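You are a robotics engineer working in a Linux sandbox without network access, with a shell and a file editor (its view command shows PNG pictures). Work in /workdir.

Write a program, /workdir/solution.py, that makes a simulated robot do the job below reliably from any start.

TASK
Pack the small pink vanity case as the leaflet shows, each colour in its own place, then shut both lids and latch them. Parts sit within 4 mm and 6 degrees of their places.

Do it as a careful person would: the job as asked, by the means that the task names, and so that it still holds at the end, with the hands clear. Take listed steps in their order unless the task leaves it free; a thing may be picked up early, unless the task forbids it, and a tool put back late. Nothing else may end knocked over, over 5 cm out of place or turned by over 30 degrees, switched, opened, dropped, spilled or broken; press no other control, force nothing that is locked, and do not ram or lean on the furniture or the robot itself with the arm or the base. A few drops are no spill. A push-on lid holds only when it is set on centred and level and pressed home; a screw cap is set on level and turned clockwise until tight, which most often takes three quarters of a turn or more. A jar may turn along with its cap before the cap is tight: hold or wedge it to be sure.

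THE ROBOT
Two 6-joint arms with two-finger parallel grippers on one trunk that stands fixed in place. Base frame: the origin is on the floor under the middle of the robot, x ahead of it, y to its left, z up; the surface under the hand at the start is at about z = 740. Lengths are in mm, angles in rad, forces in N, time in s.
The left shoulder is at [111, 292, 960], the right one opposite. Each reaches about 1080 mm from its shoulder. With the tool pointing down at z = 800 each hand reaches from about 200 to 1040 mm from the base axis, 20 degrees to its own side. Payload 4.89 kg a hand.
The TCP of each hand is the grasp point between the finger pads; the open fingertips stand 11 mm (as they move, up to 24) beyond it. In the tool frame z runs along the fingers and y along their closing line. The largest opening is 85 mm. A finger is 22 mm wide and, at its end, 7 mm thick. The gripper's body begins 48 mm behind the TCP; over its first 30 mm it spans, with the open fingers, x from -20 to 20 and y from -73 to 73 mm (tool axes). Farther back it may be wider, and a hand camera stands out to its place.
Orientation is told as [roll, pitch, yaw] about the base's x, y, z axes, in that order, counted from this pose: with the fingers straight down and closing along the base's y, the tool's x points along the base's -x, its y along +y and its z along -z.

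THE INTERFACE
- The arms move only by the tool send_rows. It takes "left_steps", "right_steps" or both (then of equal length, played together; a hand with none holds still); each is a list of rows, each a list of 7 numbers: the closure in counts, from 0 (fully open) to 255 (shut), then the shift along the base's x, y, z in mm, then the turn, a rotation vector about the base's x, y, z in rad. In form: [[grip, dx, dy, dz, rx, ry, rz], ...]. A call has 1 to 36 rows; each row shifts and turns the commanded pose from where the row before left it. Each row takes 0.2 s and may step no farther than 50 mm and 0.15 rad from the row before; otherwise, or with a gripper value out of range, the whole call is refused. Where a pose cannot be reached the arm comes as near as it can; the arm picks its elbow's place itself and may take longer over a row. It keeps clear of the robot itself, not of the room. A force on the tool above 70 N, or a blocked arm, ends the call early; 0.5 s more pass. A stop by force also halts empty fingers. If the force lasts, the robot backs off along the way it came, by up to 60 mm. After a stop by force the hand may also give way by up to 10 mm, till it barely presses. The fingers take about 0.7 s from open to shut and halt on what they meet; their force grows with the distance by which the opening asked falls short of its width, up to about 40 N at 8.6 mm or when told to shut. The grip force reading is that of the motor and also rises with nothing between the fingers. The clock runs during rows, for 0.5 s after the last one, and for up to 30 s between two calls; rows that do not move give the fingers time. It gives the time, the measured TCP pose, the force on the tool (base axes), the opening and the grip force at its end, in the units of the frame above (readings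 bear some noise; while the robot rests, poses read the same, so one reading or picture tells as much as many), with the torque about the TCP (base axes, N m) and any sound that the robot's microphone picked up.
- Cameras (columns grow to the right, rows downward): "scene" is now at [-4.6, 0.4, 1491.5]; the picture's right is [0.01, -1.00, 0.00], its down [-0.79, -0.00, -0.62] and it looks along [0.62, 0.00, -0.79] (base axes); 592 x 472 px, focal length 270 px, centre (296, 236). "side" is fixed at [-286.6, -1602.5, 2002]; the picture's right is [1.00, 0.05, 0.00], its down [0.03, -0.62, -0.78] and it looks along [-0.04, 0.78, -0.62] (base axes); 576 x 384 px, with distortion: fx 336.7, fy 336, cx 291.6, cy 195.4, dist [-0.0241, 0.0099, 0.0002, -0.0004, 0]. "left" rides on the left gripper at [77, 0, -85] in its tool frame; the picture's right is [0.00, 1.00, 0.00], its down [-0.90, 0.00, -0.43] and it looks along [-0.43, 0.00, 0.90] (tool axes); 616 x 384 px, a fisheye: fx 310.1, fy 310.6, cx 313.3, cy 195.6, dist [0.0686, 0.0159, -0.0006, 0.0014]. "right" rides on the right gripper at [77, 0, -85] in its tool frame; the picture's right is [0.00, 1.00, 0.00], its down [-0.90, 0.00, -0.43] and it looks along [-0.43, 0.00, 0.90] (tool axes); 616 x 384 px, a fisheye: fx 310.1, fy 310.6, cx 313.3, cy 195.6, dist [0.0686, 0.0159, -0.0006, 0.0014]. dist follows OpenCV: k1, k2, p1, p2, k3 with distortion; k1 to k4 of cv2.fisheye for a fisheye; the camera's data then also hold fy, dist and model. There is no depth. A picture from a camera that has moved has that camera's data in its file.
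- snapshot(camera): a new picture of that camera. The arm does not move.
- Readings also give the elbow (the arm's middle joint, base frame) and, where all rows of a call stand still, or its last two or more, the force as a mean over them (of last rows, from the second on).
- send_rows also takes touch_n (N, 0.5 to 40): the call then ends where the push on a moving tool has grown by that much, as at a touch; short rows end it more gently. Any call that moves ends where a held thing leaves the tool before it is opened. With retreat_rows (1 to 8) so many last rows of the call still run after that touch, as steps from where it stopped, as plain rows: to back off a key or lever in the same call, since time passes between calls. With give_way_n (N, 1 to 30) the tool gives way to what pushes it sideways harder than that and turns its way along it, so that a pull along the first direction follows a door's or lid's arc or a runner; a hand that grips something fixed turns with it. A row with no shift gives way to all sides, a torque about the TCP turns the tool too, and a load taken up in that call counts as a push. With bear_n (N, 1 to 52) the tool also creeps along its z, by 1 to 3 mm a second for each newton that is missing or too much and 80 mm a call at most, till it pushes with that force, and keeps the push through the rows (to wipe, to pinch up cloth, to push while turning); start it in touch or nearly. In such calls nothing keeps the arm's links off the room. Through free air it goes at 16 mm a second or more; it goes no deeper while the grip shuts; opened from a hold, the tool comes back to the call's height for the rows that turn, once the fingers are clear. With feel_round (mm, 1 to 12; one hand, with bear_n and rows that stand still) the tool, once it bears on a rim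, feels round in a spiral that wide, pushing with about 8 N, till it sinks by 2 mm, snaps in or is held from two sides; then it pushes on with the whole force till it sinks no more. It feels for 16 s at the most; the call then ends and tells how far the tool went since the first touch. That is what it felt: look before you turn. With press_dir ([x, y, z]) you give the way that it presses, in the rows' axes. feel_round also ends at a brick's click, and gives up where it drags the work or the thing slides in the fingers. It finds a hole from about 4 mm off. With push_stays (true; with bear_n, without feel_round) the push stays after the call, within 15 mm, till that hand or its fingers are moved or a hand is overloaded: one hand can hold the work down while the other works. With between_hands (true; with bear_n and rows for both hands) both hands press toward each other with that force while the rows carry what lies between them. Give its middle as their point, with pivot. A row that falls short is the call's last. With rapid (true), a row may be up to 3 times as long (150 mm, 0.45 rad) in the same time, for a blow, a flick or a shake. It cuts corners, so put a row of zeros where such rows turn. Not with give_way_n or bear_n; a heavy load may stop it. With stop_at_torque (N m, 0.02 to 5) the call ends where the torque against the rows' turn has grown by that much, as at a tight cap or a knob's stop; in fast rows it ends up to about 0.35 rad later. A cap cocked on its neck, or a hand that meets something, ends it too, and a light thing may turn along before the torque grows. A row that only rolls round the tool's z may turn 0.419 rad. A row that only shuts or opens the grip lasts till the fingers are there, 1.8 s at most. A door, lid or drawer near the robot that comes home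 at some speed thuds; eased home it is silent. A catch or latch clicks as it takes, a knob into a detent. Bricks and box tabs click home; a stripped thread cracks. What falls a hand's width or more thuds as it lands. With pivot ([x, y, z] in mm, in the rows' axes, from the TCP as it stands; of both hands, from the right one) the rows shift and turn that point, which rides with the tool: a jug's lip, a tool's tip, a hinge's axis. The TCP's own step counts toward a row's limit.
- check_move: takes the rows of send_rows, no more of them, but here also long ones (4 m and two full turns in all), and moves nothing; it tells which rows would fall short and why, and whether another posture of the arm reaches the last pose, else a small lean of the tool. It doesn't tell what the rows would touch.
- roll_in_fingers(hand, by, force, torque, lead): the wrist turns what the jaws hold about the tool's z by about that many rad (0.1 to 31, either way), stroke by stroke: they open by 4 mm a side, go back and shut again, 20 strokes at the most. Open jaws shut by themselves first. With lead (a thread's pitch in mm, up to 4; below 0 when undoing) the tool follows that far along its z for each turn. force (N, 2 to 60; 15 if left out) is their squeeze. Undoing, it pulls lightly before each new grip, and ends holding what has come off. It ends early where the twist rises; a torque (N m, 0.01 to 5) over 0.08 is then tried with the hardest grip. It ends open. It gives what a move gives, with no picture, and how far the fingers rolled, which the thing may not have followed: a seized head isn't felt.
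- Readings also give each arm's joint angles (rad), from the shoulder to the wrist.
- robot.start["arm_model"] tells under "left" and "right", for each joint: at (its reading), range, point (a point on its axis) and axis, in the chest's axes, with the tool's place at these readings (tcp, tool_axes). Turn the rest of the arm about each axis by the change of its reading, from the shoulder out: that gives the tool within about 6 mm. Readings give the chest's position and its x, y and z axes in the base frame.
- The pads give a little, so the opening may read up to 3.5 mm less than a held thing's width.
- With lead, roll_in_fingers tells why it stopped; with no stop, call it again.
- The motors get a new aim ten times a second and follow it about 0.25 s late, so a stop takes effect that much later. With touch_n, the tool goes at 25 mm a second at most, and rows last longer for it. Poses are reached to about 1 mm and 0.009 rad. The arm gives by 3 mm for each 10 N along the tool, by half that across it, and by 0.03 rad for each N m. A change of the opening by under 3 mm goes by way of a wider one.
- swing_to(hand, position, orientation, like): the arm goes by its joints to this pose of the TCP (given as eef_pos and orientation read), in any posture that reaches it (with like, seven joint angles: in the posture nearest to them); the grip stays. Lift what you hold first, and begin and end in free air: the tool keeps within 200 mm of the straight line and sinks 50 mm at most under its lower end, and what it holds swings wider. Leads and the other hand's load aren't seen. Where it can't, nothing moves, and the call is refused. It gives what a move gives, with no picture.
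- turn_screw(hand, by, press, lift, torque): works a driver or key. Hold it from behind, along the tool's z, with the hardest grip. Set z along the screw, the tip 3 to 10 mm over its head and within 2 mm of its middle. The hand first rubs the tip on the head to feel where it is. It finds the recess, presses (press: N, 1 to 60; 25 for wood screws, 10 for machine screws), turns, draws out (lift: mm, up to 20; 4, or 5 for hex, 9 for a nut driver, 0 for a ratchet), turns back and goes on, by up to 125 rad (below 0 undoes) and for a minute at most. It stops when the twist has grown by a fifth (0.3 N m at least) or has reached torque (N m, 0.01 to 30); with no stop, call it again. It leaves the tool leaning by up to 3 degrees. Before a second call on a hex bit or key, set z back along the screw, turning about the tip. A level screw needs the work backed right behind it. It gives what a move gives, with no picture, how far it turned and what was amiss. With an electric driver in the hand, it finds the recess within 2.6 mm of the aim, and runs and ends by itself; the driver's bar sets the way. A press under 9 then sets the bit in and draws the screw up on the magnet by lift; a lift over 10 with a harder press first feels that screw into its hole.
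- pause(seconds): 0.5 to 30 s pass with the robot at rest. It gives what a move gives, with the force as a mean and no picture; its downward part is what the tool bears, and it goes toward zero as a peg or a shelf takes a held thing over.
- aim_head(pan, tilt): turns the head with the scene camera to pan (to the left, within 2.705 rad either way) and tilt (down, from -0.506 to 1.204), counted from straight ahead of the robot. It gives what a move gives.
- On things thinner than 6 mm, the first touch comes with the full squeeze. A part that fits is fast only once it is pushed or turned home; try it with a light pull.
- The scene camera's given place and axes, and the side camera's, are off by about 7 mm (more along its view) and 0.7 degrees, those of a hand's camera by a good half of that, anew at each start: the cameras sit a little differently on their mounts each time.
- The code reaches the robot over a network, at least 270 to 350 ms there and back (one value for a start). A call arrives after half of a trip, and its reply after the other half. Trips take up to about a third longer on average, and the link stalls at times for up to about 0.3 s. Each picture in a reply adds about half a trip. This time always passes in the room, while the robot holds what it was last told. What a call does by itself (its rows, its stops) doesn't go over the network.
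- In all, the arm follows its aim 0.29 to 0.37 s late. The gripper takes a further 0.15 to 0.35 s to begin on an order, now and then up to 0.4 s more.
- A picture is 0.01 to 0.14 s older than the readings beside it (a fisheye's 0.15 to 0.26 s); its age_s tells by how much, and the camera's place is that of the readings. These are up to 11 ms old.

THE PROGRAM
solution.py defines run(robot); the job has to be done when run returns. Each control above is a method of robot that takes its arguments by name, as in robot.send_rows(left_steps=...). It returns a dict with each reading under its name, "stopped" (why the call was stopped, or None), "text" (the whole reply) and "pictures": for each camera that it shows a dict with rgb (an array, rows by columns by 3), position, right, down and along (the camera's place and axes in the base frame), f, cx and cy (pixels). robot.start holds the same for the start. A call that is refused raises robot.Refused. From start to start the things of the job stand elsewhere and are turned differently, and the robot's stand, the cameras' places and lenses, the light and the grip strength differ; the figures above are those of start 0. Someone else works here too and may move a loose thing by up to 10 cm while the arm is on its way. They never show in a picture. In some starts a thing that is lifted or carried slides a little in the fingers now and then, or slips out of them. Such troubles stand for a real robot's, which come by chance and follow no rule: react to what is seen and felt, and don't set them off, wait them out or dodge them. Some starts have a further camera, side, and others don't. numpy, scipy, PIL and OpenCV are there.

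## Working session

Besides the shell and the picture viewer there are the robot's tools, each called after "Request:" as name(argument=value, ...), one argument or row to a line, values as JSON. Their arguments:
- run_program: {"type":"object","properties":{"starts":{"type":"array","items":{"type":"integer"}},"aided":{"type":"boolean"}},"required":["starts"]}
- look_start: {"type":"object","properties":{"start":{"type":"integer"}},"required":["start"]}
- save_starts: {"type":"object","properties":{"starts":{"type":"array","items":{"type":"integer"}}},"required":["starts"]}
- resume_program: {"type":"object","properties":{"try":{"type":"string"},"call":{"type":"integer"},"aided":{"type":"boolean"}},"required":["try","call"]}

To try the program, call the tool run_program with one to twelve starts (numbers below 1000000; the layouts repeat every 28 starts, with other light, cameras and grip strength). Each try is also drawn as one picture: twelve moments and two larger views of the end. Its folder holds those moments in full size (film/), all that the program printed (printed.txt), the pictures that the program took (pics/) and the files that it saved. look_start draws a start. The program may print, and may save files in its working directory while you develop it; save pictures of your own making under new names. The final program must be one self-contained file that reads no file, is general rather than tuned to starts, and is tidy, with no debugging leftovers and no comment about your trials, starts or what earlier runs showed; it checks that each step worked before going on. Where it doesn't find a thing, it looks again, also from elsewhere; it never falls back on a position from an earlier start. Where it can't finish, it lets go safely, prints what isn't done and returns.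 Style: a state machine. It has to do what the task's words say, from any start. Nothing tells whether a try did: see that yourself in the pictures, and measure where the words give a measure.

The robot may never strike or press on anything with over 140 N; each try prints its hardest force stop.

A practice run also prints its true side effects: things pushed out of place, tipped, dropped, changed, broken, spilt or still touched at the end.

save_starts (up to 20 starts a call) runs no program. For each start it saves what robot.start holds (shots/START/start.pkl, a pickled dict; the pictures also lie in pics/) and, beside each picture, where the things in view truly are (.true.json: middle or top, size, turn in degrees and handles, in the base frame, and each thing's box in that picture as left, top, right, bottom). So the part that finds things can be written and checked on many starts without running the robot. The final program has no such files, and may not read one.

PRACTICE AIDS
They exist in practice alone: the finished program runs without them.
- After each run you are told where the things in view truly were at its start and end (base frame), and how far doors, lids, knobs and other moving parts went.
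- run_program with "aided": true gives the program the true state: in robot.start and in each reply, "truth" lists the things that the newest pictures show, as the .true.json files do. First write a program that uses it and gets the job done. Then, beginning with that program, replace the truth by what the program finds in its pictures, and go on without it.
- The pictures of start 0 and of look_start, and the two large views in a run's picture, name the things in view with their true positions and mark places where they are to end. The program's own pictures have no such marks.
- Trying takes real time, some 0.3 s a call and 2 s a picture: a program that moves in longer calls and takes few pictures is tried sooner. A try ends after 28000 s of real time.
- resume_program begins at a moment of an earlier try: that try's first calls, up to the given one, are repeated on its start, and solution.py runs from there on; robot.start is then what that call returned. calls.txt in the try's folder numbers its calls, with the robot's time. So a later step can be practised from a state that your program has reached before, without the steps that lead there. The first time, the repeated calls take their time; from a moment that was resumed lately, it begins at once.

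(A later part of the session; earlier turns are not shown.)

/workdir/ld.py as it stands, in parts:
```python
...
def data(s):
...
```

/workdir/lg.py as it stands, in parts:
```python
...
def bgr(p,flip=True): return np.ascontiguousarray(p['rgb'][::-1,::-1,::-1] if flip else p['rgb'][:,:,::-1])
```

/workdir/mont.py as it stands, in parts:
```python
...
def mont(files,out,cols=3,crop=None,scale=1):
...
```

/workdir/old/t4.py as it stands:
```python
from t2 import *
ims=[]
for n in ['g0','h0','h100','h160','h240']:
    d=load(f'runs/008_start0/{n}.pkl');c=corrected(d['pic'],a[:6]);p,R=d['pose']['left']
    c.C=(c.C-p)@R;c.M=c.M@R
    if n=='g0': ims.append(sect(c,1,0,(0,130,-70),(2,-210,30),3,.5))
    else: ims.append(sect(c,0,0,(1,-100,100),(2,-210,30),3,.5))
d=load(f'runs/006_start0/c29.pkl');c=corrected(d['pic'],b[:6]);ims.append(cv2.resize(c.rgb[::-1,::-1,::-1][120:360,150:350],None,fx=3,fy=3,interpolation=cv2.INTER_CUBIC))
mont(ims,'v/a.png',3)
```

```bash
cd /workdir && ls && wc -l src/* && cat src/a_base.py src/b_calib.py
```

```text
__pycache__
cal.pkl
cal0.pkl
cam.py
fit1.py
ld.py
lg.py
lib1.py
m006.pkl
mont.py
o1.txt
o2.txt
old
pics
runs
shots
solution.py
src
start0
summ.py
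t1.py
t2.py
t2b.py
t3.py
t4.py
t6.py
tc.py
tc2.py
v
  130 src/a_base.py
   96 src/b_calib.py
  291 src/c_things.py
   62 src/survey_head.py
   35 src/tap.py
  614 total
import math

import cv2
import numpy as np
from scipy.spatial.transform import Rotation

X, Y, Z = np.eye(3)
QUARTER = math.pi / 2

TABLE, MAT, FLOOR, FOAM, LEDGE, RIM = 740.0, 746.0, 751.0, 764.5, 830.0, 843.0
SLOTS = (40.0, -40.0)
HOLES = ([(81.0, y, 12.0) for y in (63, 21, -21, -63)] + [(0.0, y, 15.5) for y in (56, 0, -56)]
         + [(-81.0, y, 19.0) for y in (40, -40)])


def turn(vector):
    return Rotation.from_rotvec(vector).as_matrix()


def unit(v):
    return v / (np.linalg.norm(v, axis=-1, keepdims=True) + 1e-12)


def wrap(angle, period=2 * math.pi):
    return (angle + period / 2) % period - period / 2


def grid(*ranges):
    return np.stack(np.meshgrid(*ranges, indexing="ij"), -1).reshape(-1, len(ranges)).astype(float)


def span(low, high, step):
    return np.linspace(low, high, max(1, round(abs(high - low) / step)) + 1)


def circle(count):
    angles = np.arange(count) * 2 * math.pi / count
    return np.c_[np.cos(angles), np.sin(angles), np.zeros(count)]


def spread(points, spots):
    """The points, turned and shifted to each row (x, y, yaw) of spots."""
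    c, s = np.cos(spots[:, 2:]), np.sin(spots[:, 2:])
    x, y, z = np.asarray(points, float).T
    return np.stack([spots[:, :1] + c * x - s * y, spots[:, 1:2] + s * x + c * y, z + 0 * c], -1)


def solve(misses, x, expected, doubt, noise, rounds=4):
    """Robust least squares: small misses(x), with x near what is expected. Also gives x's uncertainty."""
    x = np.array(x, float)
    for _ in range(rounds):
        r = misses(x)
        slope = np.stack([(misses(x + step) - r) / 1e-4 for step in 1e-4 * np.eye(len(x))], 1)
        change = np.zeros(len(x))
        for _ in range(6):
            weighted = slope.T / (noise ** 2 + (r + slope @ change) ** 2 / 4)
            normal = weighted @ slope + np.diag(1 / doubt ** 2)
            change = -np.linalg.solve(normal, weighted @ r + (x - expected) / doubt ** 2)
        x += change
    return x, np.sqrt(np.diag(np.linalg.inv(normal)))


class Frame:
    """A place and a turn."""

    def __init__(self, origin=(0, 0, 0), axes=np.eye(3)):
        self.origin, self.axes = np.array(origin, float), np.array(axes, float)

    @staticmethod
    def level(x, y, z=0.0, yaw=0.0):
        return Frame((x, y, z), turn(yaw * Z))

    @property
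    def yaw(self):
        return math.atan2(self.axes[1, 0], self.axes[0, 0])

    def out(self, points):
        return np.asarray(points, float) @ self.axes.T + self.origin

    def into(self, points):
        return (np.asarray(points, float) - self.origin) @ self.axes

    def inverse(self):
        return Frame(-self.origin @ self.axes, self.axes.T)

    def nudged(self, change):
        return Frame(self.origin + change[:3], turn(change[3:]) @ self.axes)

    def __matmul__(self, other):
        return Frame(self.out(other.origin), self.axes @ other.axes)


def pixels(image, uv):
    """The image's values at uv, NaN outside it."""
    count = uv.size // 2
    padded = np.zeros((count // 64 + 1, 64, 2), np.float32)
    padded.reshape(-1, 2)[:count] = uv.reshape(-1, 2)
    values = cv2.remap(image, padded, None, cv2.INTER_LINEAR, borderValue=(math.nan,) * 4)
    return values.reshape(-1, *image.shape[2:])[:count].reshape(uv.shape[:-1] + image.shape[2:])


class View:
    """A picture with its camera."""

    def __init__(self, picture):
        u, _, vt = np.linalg.svd(np.array([picture["right"], picture["down"], picture["along"]], float).T)
        self.given = self.camera = Frame(picture["position"], u @ vt)
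        self.focal = np.array([picture["f"], picture.get("fy", picture["f"])])
        self.centre = np.array([picture["cx"], picture["cy"]])
        self.fisheye = picture["dist"] if picture.get("model") == "fisheye" else None
        self.rgb = np.asarray(picture["rgb"], np.float32)
        self.grey = self.rgb.mean(2)

    def correct(self, mount, world=Frame()):
        self.camera = world.inverse() @ self.given @ Frame().nudged(mount)
        return self

    def project(self, points):
        q = self.camera.into(points)
        if self.fisheye is None:
            return q[..., :2] / q[..., 2:] * self.focal + self.centre
        r = np.hypot(q[..., 0], q[..., 1]) + 1e-9
        t = np.arctan2(r, q[..., 2])
        t2, k = t * t, self.fisheye
        bent = t * (1 + t2 * (k[0] + t2 * (k[1] + t2 * (k[2] + t2 * k[3]))))
        return q[..., :2] * (bent / r)[..., None] * self.focal + self.centre

    def sample(self, image, points):
        return pixels(image, self.project(points))


def find_case(view):
    """The case's rough frame from the head camera: a bright rim round a dark inside, between dark lids."""
    xs, ys = span(-100, 100, 20), span(-70, 70, 20)
    dark = np.r_[grid(xs[3:], ys, [RIM]), grid(xs, (-130, 130), [RIM + 33])]
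    bright = np.r_[grid((-122, 122), ys, [RIM]), grid(xs, (-95, 95), [RIM])]
    front = grid([-125], ys[1:-1], (785, 800, 815))
    shade = np.clip(cv2.GaussianBlur(view.grey, (0, 0), 0.7) / np.percentile(view.grey, 85), 0, 0.8)
    pink = np.clip((view.rgb[..., 0] - view.rgb[..., 1]) / (view.grey + 20), 0, 0.25)

    def score(spots):
        lit, unlit, face = (view.sample(image, spread(points, spots)).mean(1)
                            for image, points in ((shade, bright), (shade, dark), (pink, front)))
        return np.nan_to_num(lit - 1.5 * unlit + 2 * face, nan=-9)

    spots = grid(span(300, 800, 8), span(-350, 300, 8), [0])
    spots = spots[score(spots).argmax()] + grid(span(-15, 15, 3), span(-15, 15, 3), span(-0.3, 0.3, 0.03))
    scores = score(spots)
    x, y, yaw = spots[scores.argmax()]
    dev("case", x, y, yaw, scores.max())
    return Frame.level(x, y, 0, yaw) if scores.max() > 0.3 else None


def foam_marks():
    """Points on the rims of the foam's holes and along its slots, their normals, and which are slots."""
    ring = circle(24)
    slots = grid(SLOTS, span(-70, 70, 5), [FOAM])
    points = np.concatenate([(x, y, FOAM) + r * ring for x, y, r in HOLES] + [slots])
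    normals = np.concatenate([ring] * len(HOLES) + [np.tile(X, (len(slots), 1))])
    return points, normals, np.arange(len(points)) >= len(points) - len(slots)


def peaks(response, offsets):
    """For each row, the offset of its highest inner value, and that value (0 at the row's ends)."""
    response = np.nan_to_num(response, nan=-1e3)
    rows, best = np.arange(len(response)), response.argmax(1)
    inner = np.clip(best, 1, len(offsets) - 2)
    a, b, c = (response[rows, inner + k] for k in (-1, 0, 1))
    part = np.clip(0.5 * (a - c) / (a - 2 * b + c - 1e-9), -1, 1)
    return offsets[inner] + part * (offsets[1] - offsets[0]), np.where((best == inner) & (a + c > -500), b, 0)


def foam_offset(view, case):
    """The shift and turn that lay the foam's marks onto this one picture."""
    points, normals, slot = foam_marks()
    grey = cv2.GaussianBlur(np.log(view.grey + 8), (0, 0), 0.8)

    def best(spots):
        outer, inner = (view.sample(grey, case.out(spread(points + normals * d, spots)))
                        for d in (2.2, -1.5 * ~slot[:, None]))
        return spots[np.nan_to_num(np.clip(outer - inner, -0.15, 0.2)).sum(1).argmax()]

    spot = best(grid(span(-45, 45, 2.5), span(-45, 45, 2.5), [0]))
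    for reach in (0.1, 0.025):
        spot = best(spot + grid(span(-3, 3, 1), span(-3, 3, 1), np.linspace(-reach, reach, 9)))
    return case @ Frame.level(spot[0], spot[1], 0, spot[2])


def foam_edges(view, case, reach):
    """Where the picture shows the foam's marks: their numbers, pixels and normals in the picture."""
    points, normals, slot = foam_marks()
    offsets = span(-reach, reach, 0.25)
    grey = cv2.GaussianBlur(np.log(view.grey + 8), (0, 0), 0.6)

    def profile(shift):
        return view.sample(grey, case.out(points[:, None] + normals[:, None] * (offsets + shift)[:, None]))

    step, groove = profile(0.7) - profile(-0.7), (profile(2.4) + profile(-2.4)) / 2 - profile(0)
    found, strength = peaks(np.where(slot[:, None], groove, step), offsets)
    points = points + normals * found[:, None]
    uv = view.project(case.out(points))
    along = unit(view.project(case.out(points + np.cross(normals, Z))) - uv)
    seen = np.flatnonzero(strength > 0.04)
    return seen, uv[seen], along[seen, ::-1] * (1, -1)


def calibrate(views, case):
    """Fits the case's frame and the camera's mount to one hand's pictures of the foam."""
    points = foam_marks()[0]
    x = expected = np.r_[case.origin, case.yaw, np.zeros(6)]
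    doubt = np.array([50, 50, 0.05, 1, 1.5, 1.5, 1.5, 2e-3, 2e-3, 7e-4])

    def misses(x):
        marks = Frame.level(*x[:4]).out(points)
        return [((view.correct(x[4:]).project(marks[seen]) - uv) * normal).sum(1)
                for view, (seen, uv, normal) in zip(views, edges)]

    for reach in (3.5, 2.5, 1.75):
        case = Frame.level(*x[:4])
        edges = [foam_edges(view.correct(x[4:]), case if reach < 3 else foam_offset(view, case), reach)
                 for view in views]
        x, sd = solve(lambda x: np.concatenate(misses(x)), x, expected, doubt, 0.3, 2)
    agreeing = [int((abs(miss) < 0.8).sum()) for miss in misses(x)]
    dev("calib", x[:3], x[3] * 1000, x[4:] * [1, 1, 1, 1e3, 1e3, 1e3], agreeing, sd[3] * 1e3)
    return (Frame.level(x[0], x[1], 0, x[3]), x[4:]) if min(agreeing) > 120 else None
```

```bash
cd /workdir && cat src/c_things.py src/tap.py src/survey_head.py
```

```text
# hue and its half width in degrees, then the ranges of saturation and of brightness (the table's is 1)
COLOURS = {
    "red": (-2, 9, 0.48, 1.0, 0.35, 2.0), "pink": (-17, 13, 0.22, 0.52, 0.5, 2.0),
    "purple": (-76, 24, 0.2, 1.0, 0.2, 2.0), "orange": (22, 8, 0.52, 1.0, 0.58, 2.0),
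    "teal": (170, 17, 0.2, 1.0, 0.28, 2.0), "yellow": (47, 9, 0.38, 1.0, 0.45, 2.0),
    "blue": (227, 16, 0.18, 1.0, 0.28, 2.0), "cream": (35, 12, 0.13, 0.43, 0.58, 2.0),
    "brown": (21, 13, 0.3, 1.0, 0.22, 0.75), "gold": (39, 6, 0.52, 1.0, 0.35, 2.0),
    "lemon": (51, 11, 0.33, 1.0, 0.42, 2.0), "green": (143, 12, 0.24, 1.0, 0.22, 2.0), "lilac": (-86, 16, 0.14, 0.48, 0.38, 2.0),
    "white": (0, 360, -1.0, 0.2, 0.8, 3.0), "grey": (0, 360, -1.0, 0.23, 0.42, 3.0),
    "dark": (0, 360, -1.0, 0.3, -1.0, 0.62), "rose": (-14, 18, 0.14, 0.5, 0.42, 2.0),
}


def ramp(value, middle, width):
    return np.clip(0.5 + (value - middle) / width, 0, 1)


def largest(v):
    return np.maximum(np.maximum(v[..., 0], v[..., 1]), v[..., 2])


def foam_gain(views, case):
    """The gain for each colour that makes the foam grey and the table about 1."""
    spots = case.out(grid((-55, -25, 25, 55), span(-50, 50, 5), [FOAM]))
    foam = np.nanmedian(np.concatenate([view.sample(view.rgb, spots) for view in views]), 0)
    return np.array([0.415, 0.402, 0.42]) / foam


class ColourView(View):
    """A hand camera's picture in the case's frame, with the colours evened out."""

    def __init__(self, picture, mount, case, gain):
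        super().__init__(picture)
        self.correct(mount, case)
        self.even = cv2.GaussianBlur(np.minimum(self.rgb * gain, 252 * gain.min()).astype(np.float32), (0, 0), 0.6)
        self.hsv = cv2.cvtColor(self.even, cv2.COLOR_RGB2HSV)
        black = ((self.hsv[..., 2] < 0.27) & (self.hsv[..., 1] < 0.35)).astype(np.uint8)
        black[:len(black) // 2] = 0
        self.open = 1 - cv2.dilate(cv2.morphologyEx(black, cv2.MORPH_OPEN, np.ones((7, 7))), np.ones((5, 5))).astype(np.float32)
        self.glare = ramp(self.rgb.max(2), 240, 20)
        self.maps = {}

    def like(self, colour):
        """How much each pixel looks like that colour."""
        if colour not in self.maps:
            hue, width, s0, s1, v0, v1 = COLOURS[colour]
            h, s, v = cv2.split(self.hsv)
            self.maps[colour] = (ramp(-abs(wrap(h - hue, 360)), -width - 6 * self.glare, 8)
                                 * ramp(s, s0 * (1 - 0.4 * self.glare), 0.1) * ramp(-s, -s1, 0.1)
                                 * ramp(v, v0, 0.14) * ramp(-v, -v1, 0.14))
        return self.maps[colour]

    def sees(self, points, blockers):
        """Which points are in the picture, and hidden neither by the fingers nor by these solids."""
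        seen = self.sample(self.open, points) > 0.5
        for solid in blockers:
            seen &= ~solid.hides(points, self.camera.origin)
        return seen


class Block:
    """A box-shaped solid."""

    def __init__(self, xs, ys, zs, frame=Frame()):
        self.low, self.high = np.sort([xs, ys, zs], axis=1).T.astype(float)
        self.frame = frame

    def moved(self, frame):
        return Block(*zip(self.low, self.high), frame @ self.frame)

    def corners(self):
        return self.frame.out(grid(*zip(self.low, self.high)))

    def distance(self, points):
        q = self.frame.into(points)
        gap = np.maximum(self.low - q, q - self.high)
        return np.sqrt(np.maximum(gap, 0) ** 2 @ np.ones(3)) + np.minimum(largest(gap), 0)

    def hides(self, points, eye):
        q = self.frame.into(points)
        way = self.frame.into(eye) - q + 1e-9
        a, b = (self.low - q) / way, (self.high - q) / way
        return np.maximum(largest(np.minimum(a, b)), 0.01) < np.minimum(-largest(-np.maximum(a, b)), 1)


class Rod:
    """A round solid along its frame's z."""

    def __init__(self, zs, radii, frame=Frame()):
        self.zs, self.radii, self.frame = zs, radii, frame

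    def moved(self, frame):
        return Rod(self.zs, self.radii, frame @ self.frame)

    def corners(self):
        return self.frame.out(np.concatenate([circle(24) * r + z * Z for z, r in zip(self.zs, self.radii)]))

    def distance(self, points):
        q = self.frame.into(points)
        side = np.hypot(q[..., 0], q[..., 1]) - max(self.radii)
        end = np.maximum(self.zs[0] - q[..., 2], q[..., 2] - self.zs[-1])
        return np.hypot(np.maximum(side, 0), np.maximum(end, 0)) + np.minimum(np.maximum(side, end), 0)


class Thing:
    """A part to pack: its pieces from the bottom up with their colours, and its place in the case."""

    def __init__(self, name, kind, pieces, place):
        self.name, self.kind, self.pieces, self.place = name, kind, pieces, place
        self.hulls = [piece.corners() for piece, _ in pieces]
        self.half = np.concatenate(self.hulls).max(0)
        self.frame, self.views, self.packed = None, [], False

    def solids(self, frame=None):
        return [piece.moved(frame or self.frame) for piece, _ in self.pieces]

    def outline(self, view, frame, spacing=3.0):
        """The pieces' visible outlines: points in the thing's frame, outward normals in the picture, pieces."""
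        eye = frame.into(view.camera.origin)[2]
        found, nearer = [], []
        for i in sorted(range(len(self.hulls)), key=lambda i: abs(self.hulls[i][:, 2].mean() - eye)):
            uv = view.project(frame.out(self.hulls[i]))
            order = cv2.convexHull(uv.astype(np.float32), returnPoints=False)[:, 0]
            order = np.r_[order, order[0]]
            sides = np.diff(uv[order], axis=0)
            lengths = np.r_[0, np.cumsum(np.linalg.norm(sides, axis=1))]
            count = int(np.clip(lengths[-1] / spacing, 4, 270 / spacing))
            along = (np.arange(count) + 0.5) * lengths[-1] / count
            points = np.stack([np.interp(along, lengths, c) for c in self.hulls[i][order].T], 1)
            normals = unit(sides[:, ::-1] * (1, -1))
            at, keep = view.project(frame.out(points)), np.ones(count, bool)
            for corners, outward in nearer:
                keep &= ((at[:, None] - corners) * outward).sum(-1).max(1) > 1
            nearer.append((uv[order[:-1]], normals))
            found.append((points[keep], normals[np.searchsorted(lengths, along) - 1][keep], np.full(keep.sum(), i)))
        return [np.concatenate(column) for column in zip(*found)]

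    def evidence(self, view, uv, normals, pieces, gap):
        """How much the picture shows an edge at uv, with the piece's colour inside it."""
        normals = normals.reshape(len(uv), *[1] * (uv.ndim - 2), 2)
        inside, outside = (pixels(view.even, uv + side * gap * normals) for side in (-1, 1))
        contrast = np.sqrt((inside - outside) ** 2 @ np.ones(3)) / ((inside + outside) @ np.ones(3) / 3 + 0.4)
        likeness = np.zeros(contrast.shape)
        for i in set(pieces):
            likeness[pieces == i] = pixels(view.like(self.pieces[i][1]), (uv - max(gap, 2) * normals)[pieces == i])
        return np.nan_to_num(contrast), np.nan_to_num(likeness)

    def match(self, views, frame, blockers, shifts=np.zeros((1, 3)), gap=1.5):
        """How well the pictures show the thing at each shift from frame, and how many pictures' worth they show."""
        total, worth = np.zeros(len(shifts)), 0.0
        for view in views:
            if not np.isfinite(view.sample(view.grey, frame.origin)):
                continue
            points, normals, pieces = self.outline(view, frame, 2 * gap)
            points = frame.out(points)
            seen = view.sees(points, blockers)
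            if seen.mean() > 0.3:
                uv = view.project(points[seen, None] + shifts)
                contrast, likeness = self.evidence(view, uv, normals[seen], pieces[seen], gap)
                total += (np.clip(contrast / 0.1 - 0.15, 0, 1) * likeness).sum(0) / len(seen)
                worth += seen.mean()
        return total / (worth + 0.25), worth

    def refine(self, views, frame, blockers, doubt, basis=np.eye(3), reaches=(5, 3, 2)):
        """Lays the outline onto the pictures' edges. doubt: how far frame may shift and turn, in basis's axes."""
        def placed(x):
            return frame.nudged(np.r_[basis @ x[:3], basis @ x[3:]])

        def misses(x):
            now = placed(x)
            return np.concatenate([((view.project(now.out(points)) - uv) * normals).sum(1)
                                   for view, points, uv, normals in edges])

        x = np.zeros(6)
        for reach in reaches:
            edges, now, offsets = [], placed(x), span(-reach, reach, 0.5)
            for view in views:
                points, normals, pieces = self.outline(view, now)
                uv = view.project(now.out(points))
                contrast, likeness = self.evidence(view, uv[:, None] + normals[:, None] * offsets[:, None],
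                                                   normals, pieces, 0.8)
                rough, strength = peaks(contrast * (0.1 + likeness) * (1 - 0.4 * (offsets / reach) ** 2), offsets)
                found = peaks(np.where(abs(offsets - rough[:, None]) < 1.6, contrast, 0), offsets)[0]
                good = (strength > 0.015) & view.sees(now.out(points), blockers)
                edges.append((view, points[good], (uv + normals * found[:, None])[good], normals[good]))
            x = solve(misses, x, np.zeros(6), np.array(doubt, float) / 3, 0.2 * reach, 1)[0]
        return placed(x)


def lipstick(colour, hole):
    pieces = [(Rod((-36, -11), (10.6, 10.6)), colour), (Rod((-11, -6), (10.6, 10.6)), "gold"),
              (Rod((-6, 36), (10.6, 10.6)), colour)]
    return Thing(colour + " lip colour", "tube", pieces, Frame.level(*HOLES[hole][:2], FLOOR + 36))


def lacquer(colour, hole):
    pieces = [(Rod((-36, -1, 4), (14, 14, 9)), colour), (Rod((4, 36), (8.5, 7.6)), "grey")]
    return Thing(colour + " nail lacquer", "tube", pieces, Frame.level(*HOLES[hole][:2], FLOOR + 36))


def tint(colour, hole):
    pieces = [(Rod((-36.5, 10.5, 14.5), (17.6, 17.6, 12.5)), colour), (Rod((14.5, 36.5), (12, 12)), "gold")]
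    return Thing(colour + " skin tint", "tube", pieces, Frame.level(*HOLES[hole][:2], FLOOR + 36.5))


def box(colour, length, back, left):
    xs = (-length / 2, length / 2)
    pieces = [(Block(xs, (-26, 26), (-10, 9.9)), "grey" if colour == "white" else colour),
              (Block(xs, (-26, 26), (9.9, 10)), colour)]
    return Thing(colour + " box", "box", pieces, Frame.level(57.7 * back, 42.3 * left, LEDGE + 13))


def lid_frame(side, angle):
    """The hinge of the left (1) or right (-1) lid."""
    return Frame((0, 97 * side, RIM), turn(-side * angle * X))


OPEN = math.radians(135)
WALLS = ([Block((119.5 * s, 125 * s), (-95, 95), (MAT, RIM)) for s in (1, -1)]
         + [Block((-125, 125), (89.5 * s, 95 * s), (MAT, RIM)) for s in (1, -1)]
         + [Block((111 * s, 120 * s), (-90, 90), (LEDGE - 5, LEDGE)) for s in (1, -1)])
BODY = Block((-125, 125), (-95, 95), (MAT, RIM))
LIDS = {s: Block((-125, 125), (0, -97 * s), (0, 35), lid_frame(s, OPEN)) for s in (1, -1)}


def resting_frames(thing, x, y, floor):
    """The ways in which the thing may rest at x, y."""
    if thing.kind != "tube":
        return [Frame.level(x, y, floor + thing.half[2], yaw) for yaw in np.arange(15) * math.pi / 15]
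    lying = [Frame((x, y, floor + thing.half[0]), turn(yaw * Z) @ turn(QUARTER * Y))
             for yaw in np.arange(20) * math.pi / 10]
    return [Frame.level(x, y, floor + thing.half[2])] + lying


def colour_spots(views, colour, area, heights, blockers, blur):
    """The middles of the patches of this colour that the pictures agree on, the strongest first."""
    xs, ys = span(*area[0], 5), span(*area[1], 5)
    points = grid(xs, ys, heights)
    total, count = np.zeros(len(points)), np.zeros(len(points))
    for view in views:
        like = view.like(colour)
        if colour == "white":
            like *= ramp(cv2.morphologyEx(cv2.dilate(view.even[..., 2], np.ones((5, 5))), cv2.MORPH_TOPHAT,
                                          np.ones((61, 61))), 0.05, 0.08)
        seen = view.sees(points, blockers)
        total += seen * np.nan_to_num(view.sample(like, points))
        count += seen
    agreed = ((total / (count + 0.5)) ** 2).reshape(len(xs), len(ys), -1).max(2)
    agreed = cv2.GaussianBlur(agreed, (0, 0), blur / 5)
    tops = np.argwhere((agreed == cv2.dilate(agreed, np.ones((7, 7)))) & (agreed > 0.02))
    return [(xs[i], ys[j]) for i, j in sorted(tops, key=lambda top: -agreed[tuple(top)])]


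def settle(thing, views, frames, blockers, reach=12):
    """The best fit that starts near one of these frames, with its score."""
    shifts = grid(span(-reach, reach, 4.5), span(-reach, reach, 4.5), [0])
    near = sorted((view for view in views if view.sees(frames[0].origin, blockers)),
                  key=lambda view: np.linalg.norm(view.camera.origin - frames[0].origin))[:3]
    starts = []
    for frame in frames:
        scores = thing.match(near, frame, blockers, shifts, 3.0)[0]
        starts.append((scores.max(), Frame(frame.origin + shifts[scores.argmax()], frame.axes)))
    fits = []
    for _, frame in sorted(starts, key=lambda start: -start[0])[:2] + starts[:thing.kind == "tube"]:
        standing = thing.kind == "tube" and frame.axes[2, 2] > 0.9
        doubt = (10, 10, 4) + ((0.005, 0.005, 1e-4) if standing else (0.03, 0.03, 0.3))
        frame = thing.refine(views, frame, blockers, doubt, reaches=(6, 4, 3, 2))
        fits.append((thing.match(views, frame, blockers)[0][0], frame))
    return max(fits, key=lambda fit: fit[0])


def locate(thing, views, area, blockers, others, floor=(TABLE + MAT) / 2):
    """Searches the area for the thing, away from the other things. Gives the best score and frame."""
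    best = 0.0, None
    heights = floor + (np.array([12, 26, 50]) if thing.kind == "tube" else np.array([2 * thing.half[2]]))
    colours = [colour for _, colour in thing.pieces if colour not in ("grey", "cream")]
    if thing.pieces[0][1] == "cream":
        heights[-1] += 12
    spots = colour_spots(views, colours[0], area, heights, blockers, 7 if thing.kind == "tube" else 16)
    taken = [solid for other in others for solid in other.solids()]
    spots = [spot for spot in spots if not any(solid.distance(np.r_[spot, solid.frame.origin[2]]) < 2 for solid in taken)]
    reach = 36 if thing.kind == "box" else 27 if thing.pieces[0][1] == "cream" else 18
    for x, y in spots[:4]:
        score, frame = settle(thing, views, resting_frames(thing, x, y, floor), blockers, reach)
        if score > best[0] and not any(solid.distance(frame.origin) < 5 for solid in taken):
            best = score, frame
        if best[0] > 0.62:
            break
    return best



# ---- development logging (not part of the final program) ----
import pickle as _pk, time as _tm, traceback as _tb
_LOG = None
def dev(*a):
    if _LOG: _LOG.note(' '.join(np.array2string(x, precision=2, suppress_small=True, max_line_width=200) if isinstance(x, np.ndarray) else ('%.2f' % x if isinstance(x, float) else str(x)) for x in a))
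class _Tap:
    def __init__(s, robot):
        s.r = robot; s.start = robot.start; s.Refused = robot.Refused; s.f = open('log.pkl', 'wb'); s.txt = open('dev.txt', 'w'); s.n = 0; s.t = 0; s.truth = robot.start.get('truth'); s.cpu = _tm.process_time()
        s.put('start', {}, robot.start)
    def note(s, t):
        s.txt.write('[%d %.0f] %s\n' % (s.n, s.t, t)); s.txt.flush()
    def put(s, name, k, r):
        r2 = dict(r); r2['pictures'] = {c: dict(p, rgb=cv2.imencode('.png', p['rgb'])[1]) for c, p in (r.get('pictures') or {}).items()}
        _pk.dump((s.n, name, k, r2), s.f); s.f.flush(); s.t = r.get('t', s.t)
        if r.get('truth'): s.truth = r['truth']
    def __getattr__(s, name):
        def call(**k):
            c = _tm.process_time() - s.cpu
            if c > 2: s.note('cpu %.1f' % c)
            r = getattr(s.r, name)(**k); s.n += 1; s.put(name, k, r)
            if r.get('stopped'): s.note('STOP ' + str(r['stopped'])[:110])
            for l in r.get('text', '').split('\n'):
                if l.startswith('heard'): s.note(l)
            s.cpu = _tm.process_time()
            return r
        return call
_run = run
def run(robot):
    global _LOG
    _LOG = _Tap(robot)
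    try: _run(_LOG)
    except Exception:
        dev(_tb.format_exc()); raise
import math
import numpy as np, cv2
from scipy.spatial.transform import Rotation
def axes(pose): return Rotation.from_euler('xyz', pose[3:6]).as_matrix() @ np.diag([-1., 1., -1.])
CAMERA_AT = np.array([77., 0, -85]); CAMERA_TILT = math.atan2(.4318, .902)
def view_pose(at, look, yaw):
    pose = np.r_[at, 0, CAMERA_TILT - look, yaw].astype(float)
    pose[:3] -= axes(pose) @ CAMERA_AT
    return pose
class Arm:
    def __init__(s, robot, side):
        s.robot, s.side, s.reply, s.closure = robot, side, robot.start, 0
        s.pose = np.r_[s.reply[side + '_eef_pos'], s.reply[side + '_orientation']].astype(float)
    def measured(s):
        p = np.r_[s.reply[s.side + '_eef_pos'], s.reply[s.side + '_orientation']].astype(float)
        p[5] += 2 * np.pi * round((s.pose[5] - p[5]) / 2 / np.pi)
        return p
    def rows(s, path, step=45, turn=.135, tail=(.6, .3, .1)):
        P = np.array([s.pose, *path], float); d = np.diff(P, axis=0)
        L = np.r_[0, np.cumsum(np.maximum(np.linalg.norm(d[:, :3], axis=1) / step, np.linalg.norm(d[:, 3:], axis=1) / turn) + 1e-6)]
        w = np.r_[.5, np.ones(max(0, math.ceil(L[-1] - .5 - sum(tail)))), tail]
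        u = np.r_[0, np.cumsum(w)] / w.sum() * L[-1]
        Q = np.array([np.interp(u, L, c) for c in P.T]).T
        return [[s.closure, *map(float, b[:3] - a[:3]), *map(float, Rotation.from_matrix(axes(b) @ axes(a).T).as_rotvec())] for a, b in zip(Q, Q[1:])]
    def move(s, *path, **k):
        rows = s.rows(path, **k)
        for i in range(0, len(rows), 36):
            s.reply = s.robot.send_rows(**{s.side + '_steps': rows[i:i + 36]})
        s.pose = np.array(path[-1], float)
        e = s.measured() - s.pose; dev(s.side, len(rows), k, 'err', e[:3], e[3:] * 1000)
    def look(s, tag):
        dev('PIC', tag); s.robot.snapshot(camera=s.side)
def run(robot):
    L, R = Arm(robot, 'left'), Arm(robot, 'right')
    a = R.rows([[520, -560, 1100, 0, 0, 0]]); b = L.rows([[520, 560, 1100, 0, 0, 0]]); n = max(len(a), len(b))
    R.reply = L.reply = robot.send_rows(right_steps=a + [[0] * 7] * (n - len(a)), left_steps=b + [[0] * 7] * (n - len(b)))
    R.pose[:] = [520, -560, 1100, 0, 0, 0]; L.pose[:] = [520, 560, 1100, 0, 0, 0]
    dev('PIC', 'scene'); T = robot.snapshot(camera='scene')['truth']
    T = T + robot.start['truth']
    dv = min((t['centre'] for t in T if 'divider' in t['name']), key=lambda c: c[0])
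    C = np.array([dv[0] - 113, dv[1] + 322, 0.]); dev('case', C)
    h = np.pi / 2
    def views(arm, tag, vs):
        for i, (x, y, z, look, yaw) in enumerate(vs):
            arm.move(view_pose(C + [x, y, z], look, yaw), tail=[(.6, .3, .1), (.5,), (.6, .3, .1, .04, .02)][i % 3]); arm.look(tag + str(i))
    views(R, 'tray', [(-170, -350, 1100, .4, 0), (30, -460, 1080, .4, .9), (50, -420, 1090, .3, h)])
    views(R, 'calR', [(0, -110, 1050, .44, h), (-50, 0, 1080, .25, 0), (-15, 0, 975, .15, 0), (0, 30, 1080, .2, -h)])
    R.move([C[0] + 100, C[1] - 60, 1100, 0, -.5, 0]); views(R, 'leaf', [(170, -85, 1000, 1.0, 0)])
    R.move([C[0] + 100, C[1] - 60, 1100, 0, -.3, 0], [520, -560, 1100, 0, 0, 0])
    views(L, 'item', [(130, 480, 1100, .3, -.7), (-60, 500, 1090, .4, -h)])
    views(L, 'calL', [(0, 110, 1050, .44, -h), (-50, 0, 1080, .25, 0), (-15, 0, 975, .15, 0), (0, -30, 1080, .2, h)])
    views(L, 'itemB', [(-20, 200, 1110, .35, h), (-220, 60, 1090, .3, .6), (-220, 340, 1090, .4, 0), (50, 330, 1110, .35, 0)])
    things = [t for t in T if t['centre'][1] > C[1] - 100]
    pick = [t for t in things if 'cotton' in t['name']][:1] + [t for t in things if t['tilt'] > 45][:1] + [t for t in things if 'tint' in t['name'] and t['tilt'] < 45][:2]
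    for i, t in enumerate(pick):
        x, y, z = t['centre']
        zz = 880 if y - C[1] > 280 and x - C[0] < 240 else 965 if x - C[0] < 240 or y - C[1] > 280 else 1040
        up = L.pose.copy(); up[2] = 1040
        L.move(up, [x, y, 1040, 0, 0, -h * (i % 2)], [x, y, zz, 0, 0, -h * (i % 2)]); L.look('close %s %s' % (t['name'], t['centre']))
    rows = [[0, 0, 0, 100, 0, 0, 0], [0, 900, 0, 0, 0, 0, 0], [0, -900, 0, 0, 0, 0, 3], [0, 0, 0, 0, 0, 0, 3]]
    r = robot.check_move(left_steps=rows); dev(r)
    r = robot.check_move(left_steps=rows[:1]); dev(r)
```

```bash
cd /workdir && cat ld.py lg.py t4.py mont.py; ls runs | tail -30
```

```text
import glob,numpy as np,time,pickle,sys
from lg import *
from mont import mont
np.set_printoptions(precision=2,suppress=True,linewidth=200)
VERB=[True]
def dev(*a):
    if VERB[0]: print(*[('%.2f'%x if isinstance(x,float) else x) for x in a])
for f in sorted(glob.glob('/workdir/src/[a-s]_*.py')): exec(compile(open(f).read(),f,'exec'))
def data(s):
    S,T,st=survey(f'runs/014_start{s}'); cal=pickle.load(open('/workdir/cal.pkl','rb'))[s]; V={};G={}
    for k,p in S.items():
        if k=='scene': continue
        o,yaw,m=cal['right' if k.startswith(('tray','calR','leaf')) else 'left']
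        h='R' if k.startswith(('tray','calR','leaf')) else 'L'
        if h not in G: G[h]=foam_gain([View(S[f'cal{h}{i}']).correct(m) for i in range(4)],Frame.level(*o,yaw))
        V[k]=ColourView(p,m,Frame.level(*o,yaw),G[h])
    true=np.round(o/50-[.66,.1,0])*50+[33,5,0]
    for t in T: t['c']=np.array(t['centre'])-true
    return V,T,S,true
def section(v,o,ex,ey,ur,vr,s=6,step=10,gam=1):
    us=np.arange(ur[0],ur[1],np.sign(ur[1]-ur[0])/s);vs=np.arange(vr[0],vr[1],np.sign(vr[1]-vr[0])/s)
    im=np.nan_to_num(v.sample(v.rgb,o+us[None,:,None]*ex+vs[:,None,None]*ey)); im=(255*(im/255)**gam).astype(np.uint8)[:,:,::-1].copy();ov=im.copy()
    for u in range(int(min(ur)//step*step),int(max(ur))+1,step):
        k=int((u-ur[0])*s*np.sign(ur[1]-ur[0]));cv2.line(ov,(k,0),(k,9999),(255,100,0));cv2.putText(im,str(u),(k-8,12),0,.35,(0,0,255))
    for u in range(int(min(vr)//step*step),int(max(vr))+1,step):
        k=int((u-vr[0])*s*np.sign(vr[1]-vr[0]));cv2.line(ov,(0,k),(9999,k),(255,100,0));cv2.putText(im,str(u),(0,k+4),0,.35,(0,0,255))
    return cv2.addWeighted(im,.7,ov,.3,0)

def draw(v,things,frames=None,scale=1):
    im=cv2.resize(v.rgb[:,:,::-1].astype(np.uint8),None,fx=scale,fy=scale,interpolation=cv2.INTER_CUBIC)
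    for i,t in enumerate(things):
        f=frames[i] if frames else t.frame
        if f is None: continue
        for u in v.project(f.out(t.outline(v,f)[0])):
            if abs(u).max()<2000: cv2.circle(im,tuple(int(round(c)) for c in (u+.5)*scale-.5),0 if scale<2 else 1,(255,0,0),-1)
    return im[::-1,::-1]
def items():
    return [box('green',90,1,1),box('lemon',70,1,-1),box('lilac',90,-1,1)]+[lipstick(c,i) for i,c in enumerate(('red','pink','purple','orange'))]+[lacquer(c,4+i) for i,c in enumerate(('teal','yellow','blue'))]+[tint('brown',8),tint('cream',7),box('white',90,-1,-1)]
TN={'green box':'wispy','lemon box':'hoop','lilac box':'brow','white box':'cotton'}
def errs(t,f,T):
    key=TN.get(t.name) or [w for w in('lip','nail','tint','tray','divider') if w in t.name][0]
    tr=min((x for x in T if key in x['name']),key=lambda x:np.linalg.norm(x['c']-f.origin))
    tilt=np.degrees(np.arccos(np.clip(f.axes[2,2],-1,1)))
    dy=0 if t.kind=='tube' else wrap(np.degrees(f.yaw)-tr['yaw']-(0 if key=='divider' else 90),180)
    return np.r_[f.origin-tr['c'],tilt-tr['tilt'],dy]
import pickle,cv2,re,glob,numpy as np
def calls(d,decode=True):
    out=[]
    with open(d+'/log.pkl','rb') as f:
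        while True:
            try: n,name,k,r=pickle.load(f)
            except Exception: break
            if decode:
                for p in r['pictures'].values(): p['rgb']=cv2.imdecode(p['rgb'],1)
            out.append((n,name,k,r))
    return out
def survey(d):
    C=calls(d); S={}
    for l in open(d+'/dev.txt'):
        m=re.match(r'\[(\d+) \d+\] PIC (.*)',l)
        if m:
            r=C[int(m[1])+1][3]; p=list(r['pictures'].values())[0]; p['truth']=r.get('truth'); S[m[2]]=p
    T=[]
    for c in C[::-1]:
        for t in c[3].get('truth') or []:
            if 'tilt' in t and not any(o['name']==t['name'] and np.linalg.norm(np.subtract(o['centre'],t['centre']))<5 for o in T): T.append(t)
    return S,T,C[0][3]
def bgr(p,flip=True): return np.ascontiguousarray(p['rgb'][::-1,::-1,::-1] if flip else p['rgb'][:,:,::-1])
from ld import *
B=[BODY]+list(LIDS.values())
for s in map(int,sys.argv[1:]):
    V,T,S,true=data(s); vs=[v for k,v in V.items() if k.startswith('item')]; I=items(); t0=time.time(); o=[]
    for t in I:
        sc,f=locate(t,vs,((-230,380),(-130,630)),B,[x for x in I if x.frame]); t.frame=f
        e=errs(t,f,T) if f else np.ones(5)*99
        o.append('%.2f'%sc)
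        if abs(e[:3]*[1,1,.5]).max()>1.5 or abs(e[3:]).max()>2.5 or sc<.4: print('   ',t.name,'%.2f'%sc,e,f and f.origin, f and '%.1f'%t.match(vs,f,B)[1])
    print(s,'%.1fs'%(time.time()-t0),*o)
    mont([draw(v,I) for v in vs],f'v/s{s}.png',3)
    pickle.dump({t.name:(t.frame.origin,t.frame.axes) for t in I if t.frame},open(f'v/f{s}.pkl','wb'))
import sys,cv2,numpy as np
def mont(files,out,cols=3,crop=None,scale=1):
    ims=[]
    for f in files:
        im=cv2.imread(f) if isinstance(f,str) else f
        if crop: im=im[crop[1]:crop[3],crop[0]:crop[2]]
        if scale!=1: im=cv2.resize(im,None,fx=scale,fy=scale,interpolation=cv2.INTER_CUBIC)
        ims.append(im)
    h=max(i.shape[0] for i in ims);w=max(i.shape[1] for i in ims)
    rows=(len(ims)+cols-1)//cols
    M=np.zeros((rows*h,cols*w,3),np.uint8)
    for k,i in enumerate(ims):
        M[k//cols*h:k//cols*h+i.shape[0],k%cols*w:k%cols*w+i.shape[1]]=i
    cv2.imwrite(out,M)
if __name__=='__main__':
    mont(sys.argv[4:],sys.argv[1],int(sys.argv[2]),None,float(sys.argv[3]))
002_start1
004_start0
005_start0
006_start0
007_start0
008_start0
009_start0
010_start0
010_start15
010_start28
011_start0
012_start0
013_start0
014_start28
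014_start29
014_start30
014_start31
014_start32
014_start33
014_start34
014_start35
014_start36
014_start37
014_start38
014_start39
```

View /workdir/start0/pics/000_scene.png

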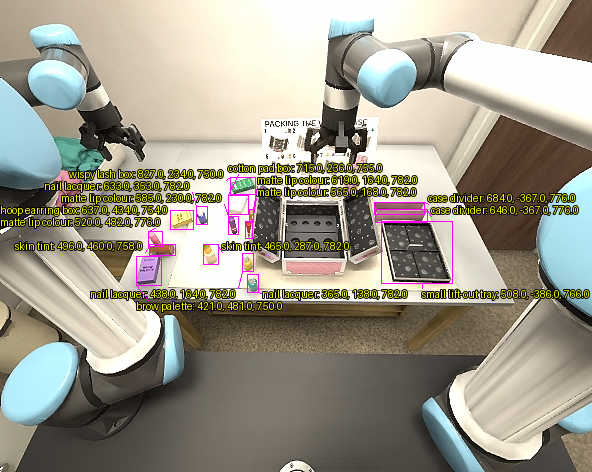

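```bash
cd /workdir && export OMP_NUM_THREADS=1 OPENBLAS_NUM_THREADS=1 && cat > t5.py <<'EOF'
from ld import *
ims=[]
for s in (28,30,32,34):
    V,T,S,true=data(s)
    ims+=[bgr(S[k]) for k in ('tray0','tray1','tray2')]
    for t in T:
        if 'tray' in t['name'] or 'divider' in t['name'] or 'leaf' in t['name']: print(s,t['name'],t['c'],t['yaw'],t['tilt'],t.get('size'))
mont(ims,'v/a.png',3)
EOF
python t5.py
```

```text
28 case divider [ 113. -322.  776.] -90.0 2 [178.0, 3.0, 60.0]
28 case divider [ 151. -322.  776.] -90.0 2 [178.0, 3.0, 60.0]
28 small lift-out tray [ -25. -341.  766.] 89.0 0 [175.0, 234.0, 40.0]
30 case divider [ 113. -322.  776.] -90.0 2 [178.0, 3.0, 60.0]
30 case divider [ 151. -322.  776.] -90.0 2 [178.0, 3.0, 60.0]
30 small lift-out tray [ -62. -363.  766.] -180.0 0 [175.0, 234.0, 40.0]
32 case divider [ 113. -322.  776.] -90.0 2 [178.0, 3.0, 60.0]
32 case divider [ 151. -322.  776.] -90.0 2 [178.0, 3.0, 60.0]
32 small lift-out tray [ -52. -289.  766.] -177.0 0 [175.0, 234.0, 40.0]
32 vanity case leaflet [317. -89. 873.] -87.0 0 [420.0, 193.0, 265.0]
34 case divider [ 113. -322.  776.] -90.0 2 [178.0, 3.0, 60.0]
34 case divider [ 151. -322.  776.] -90.0 2 [178.0, 3.0, 60.0]
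34 small lift-out tray [   3. -368.  766.] -180.0 0 [175.0, 234.0, 40.0]
```

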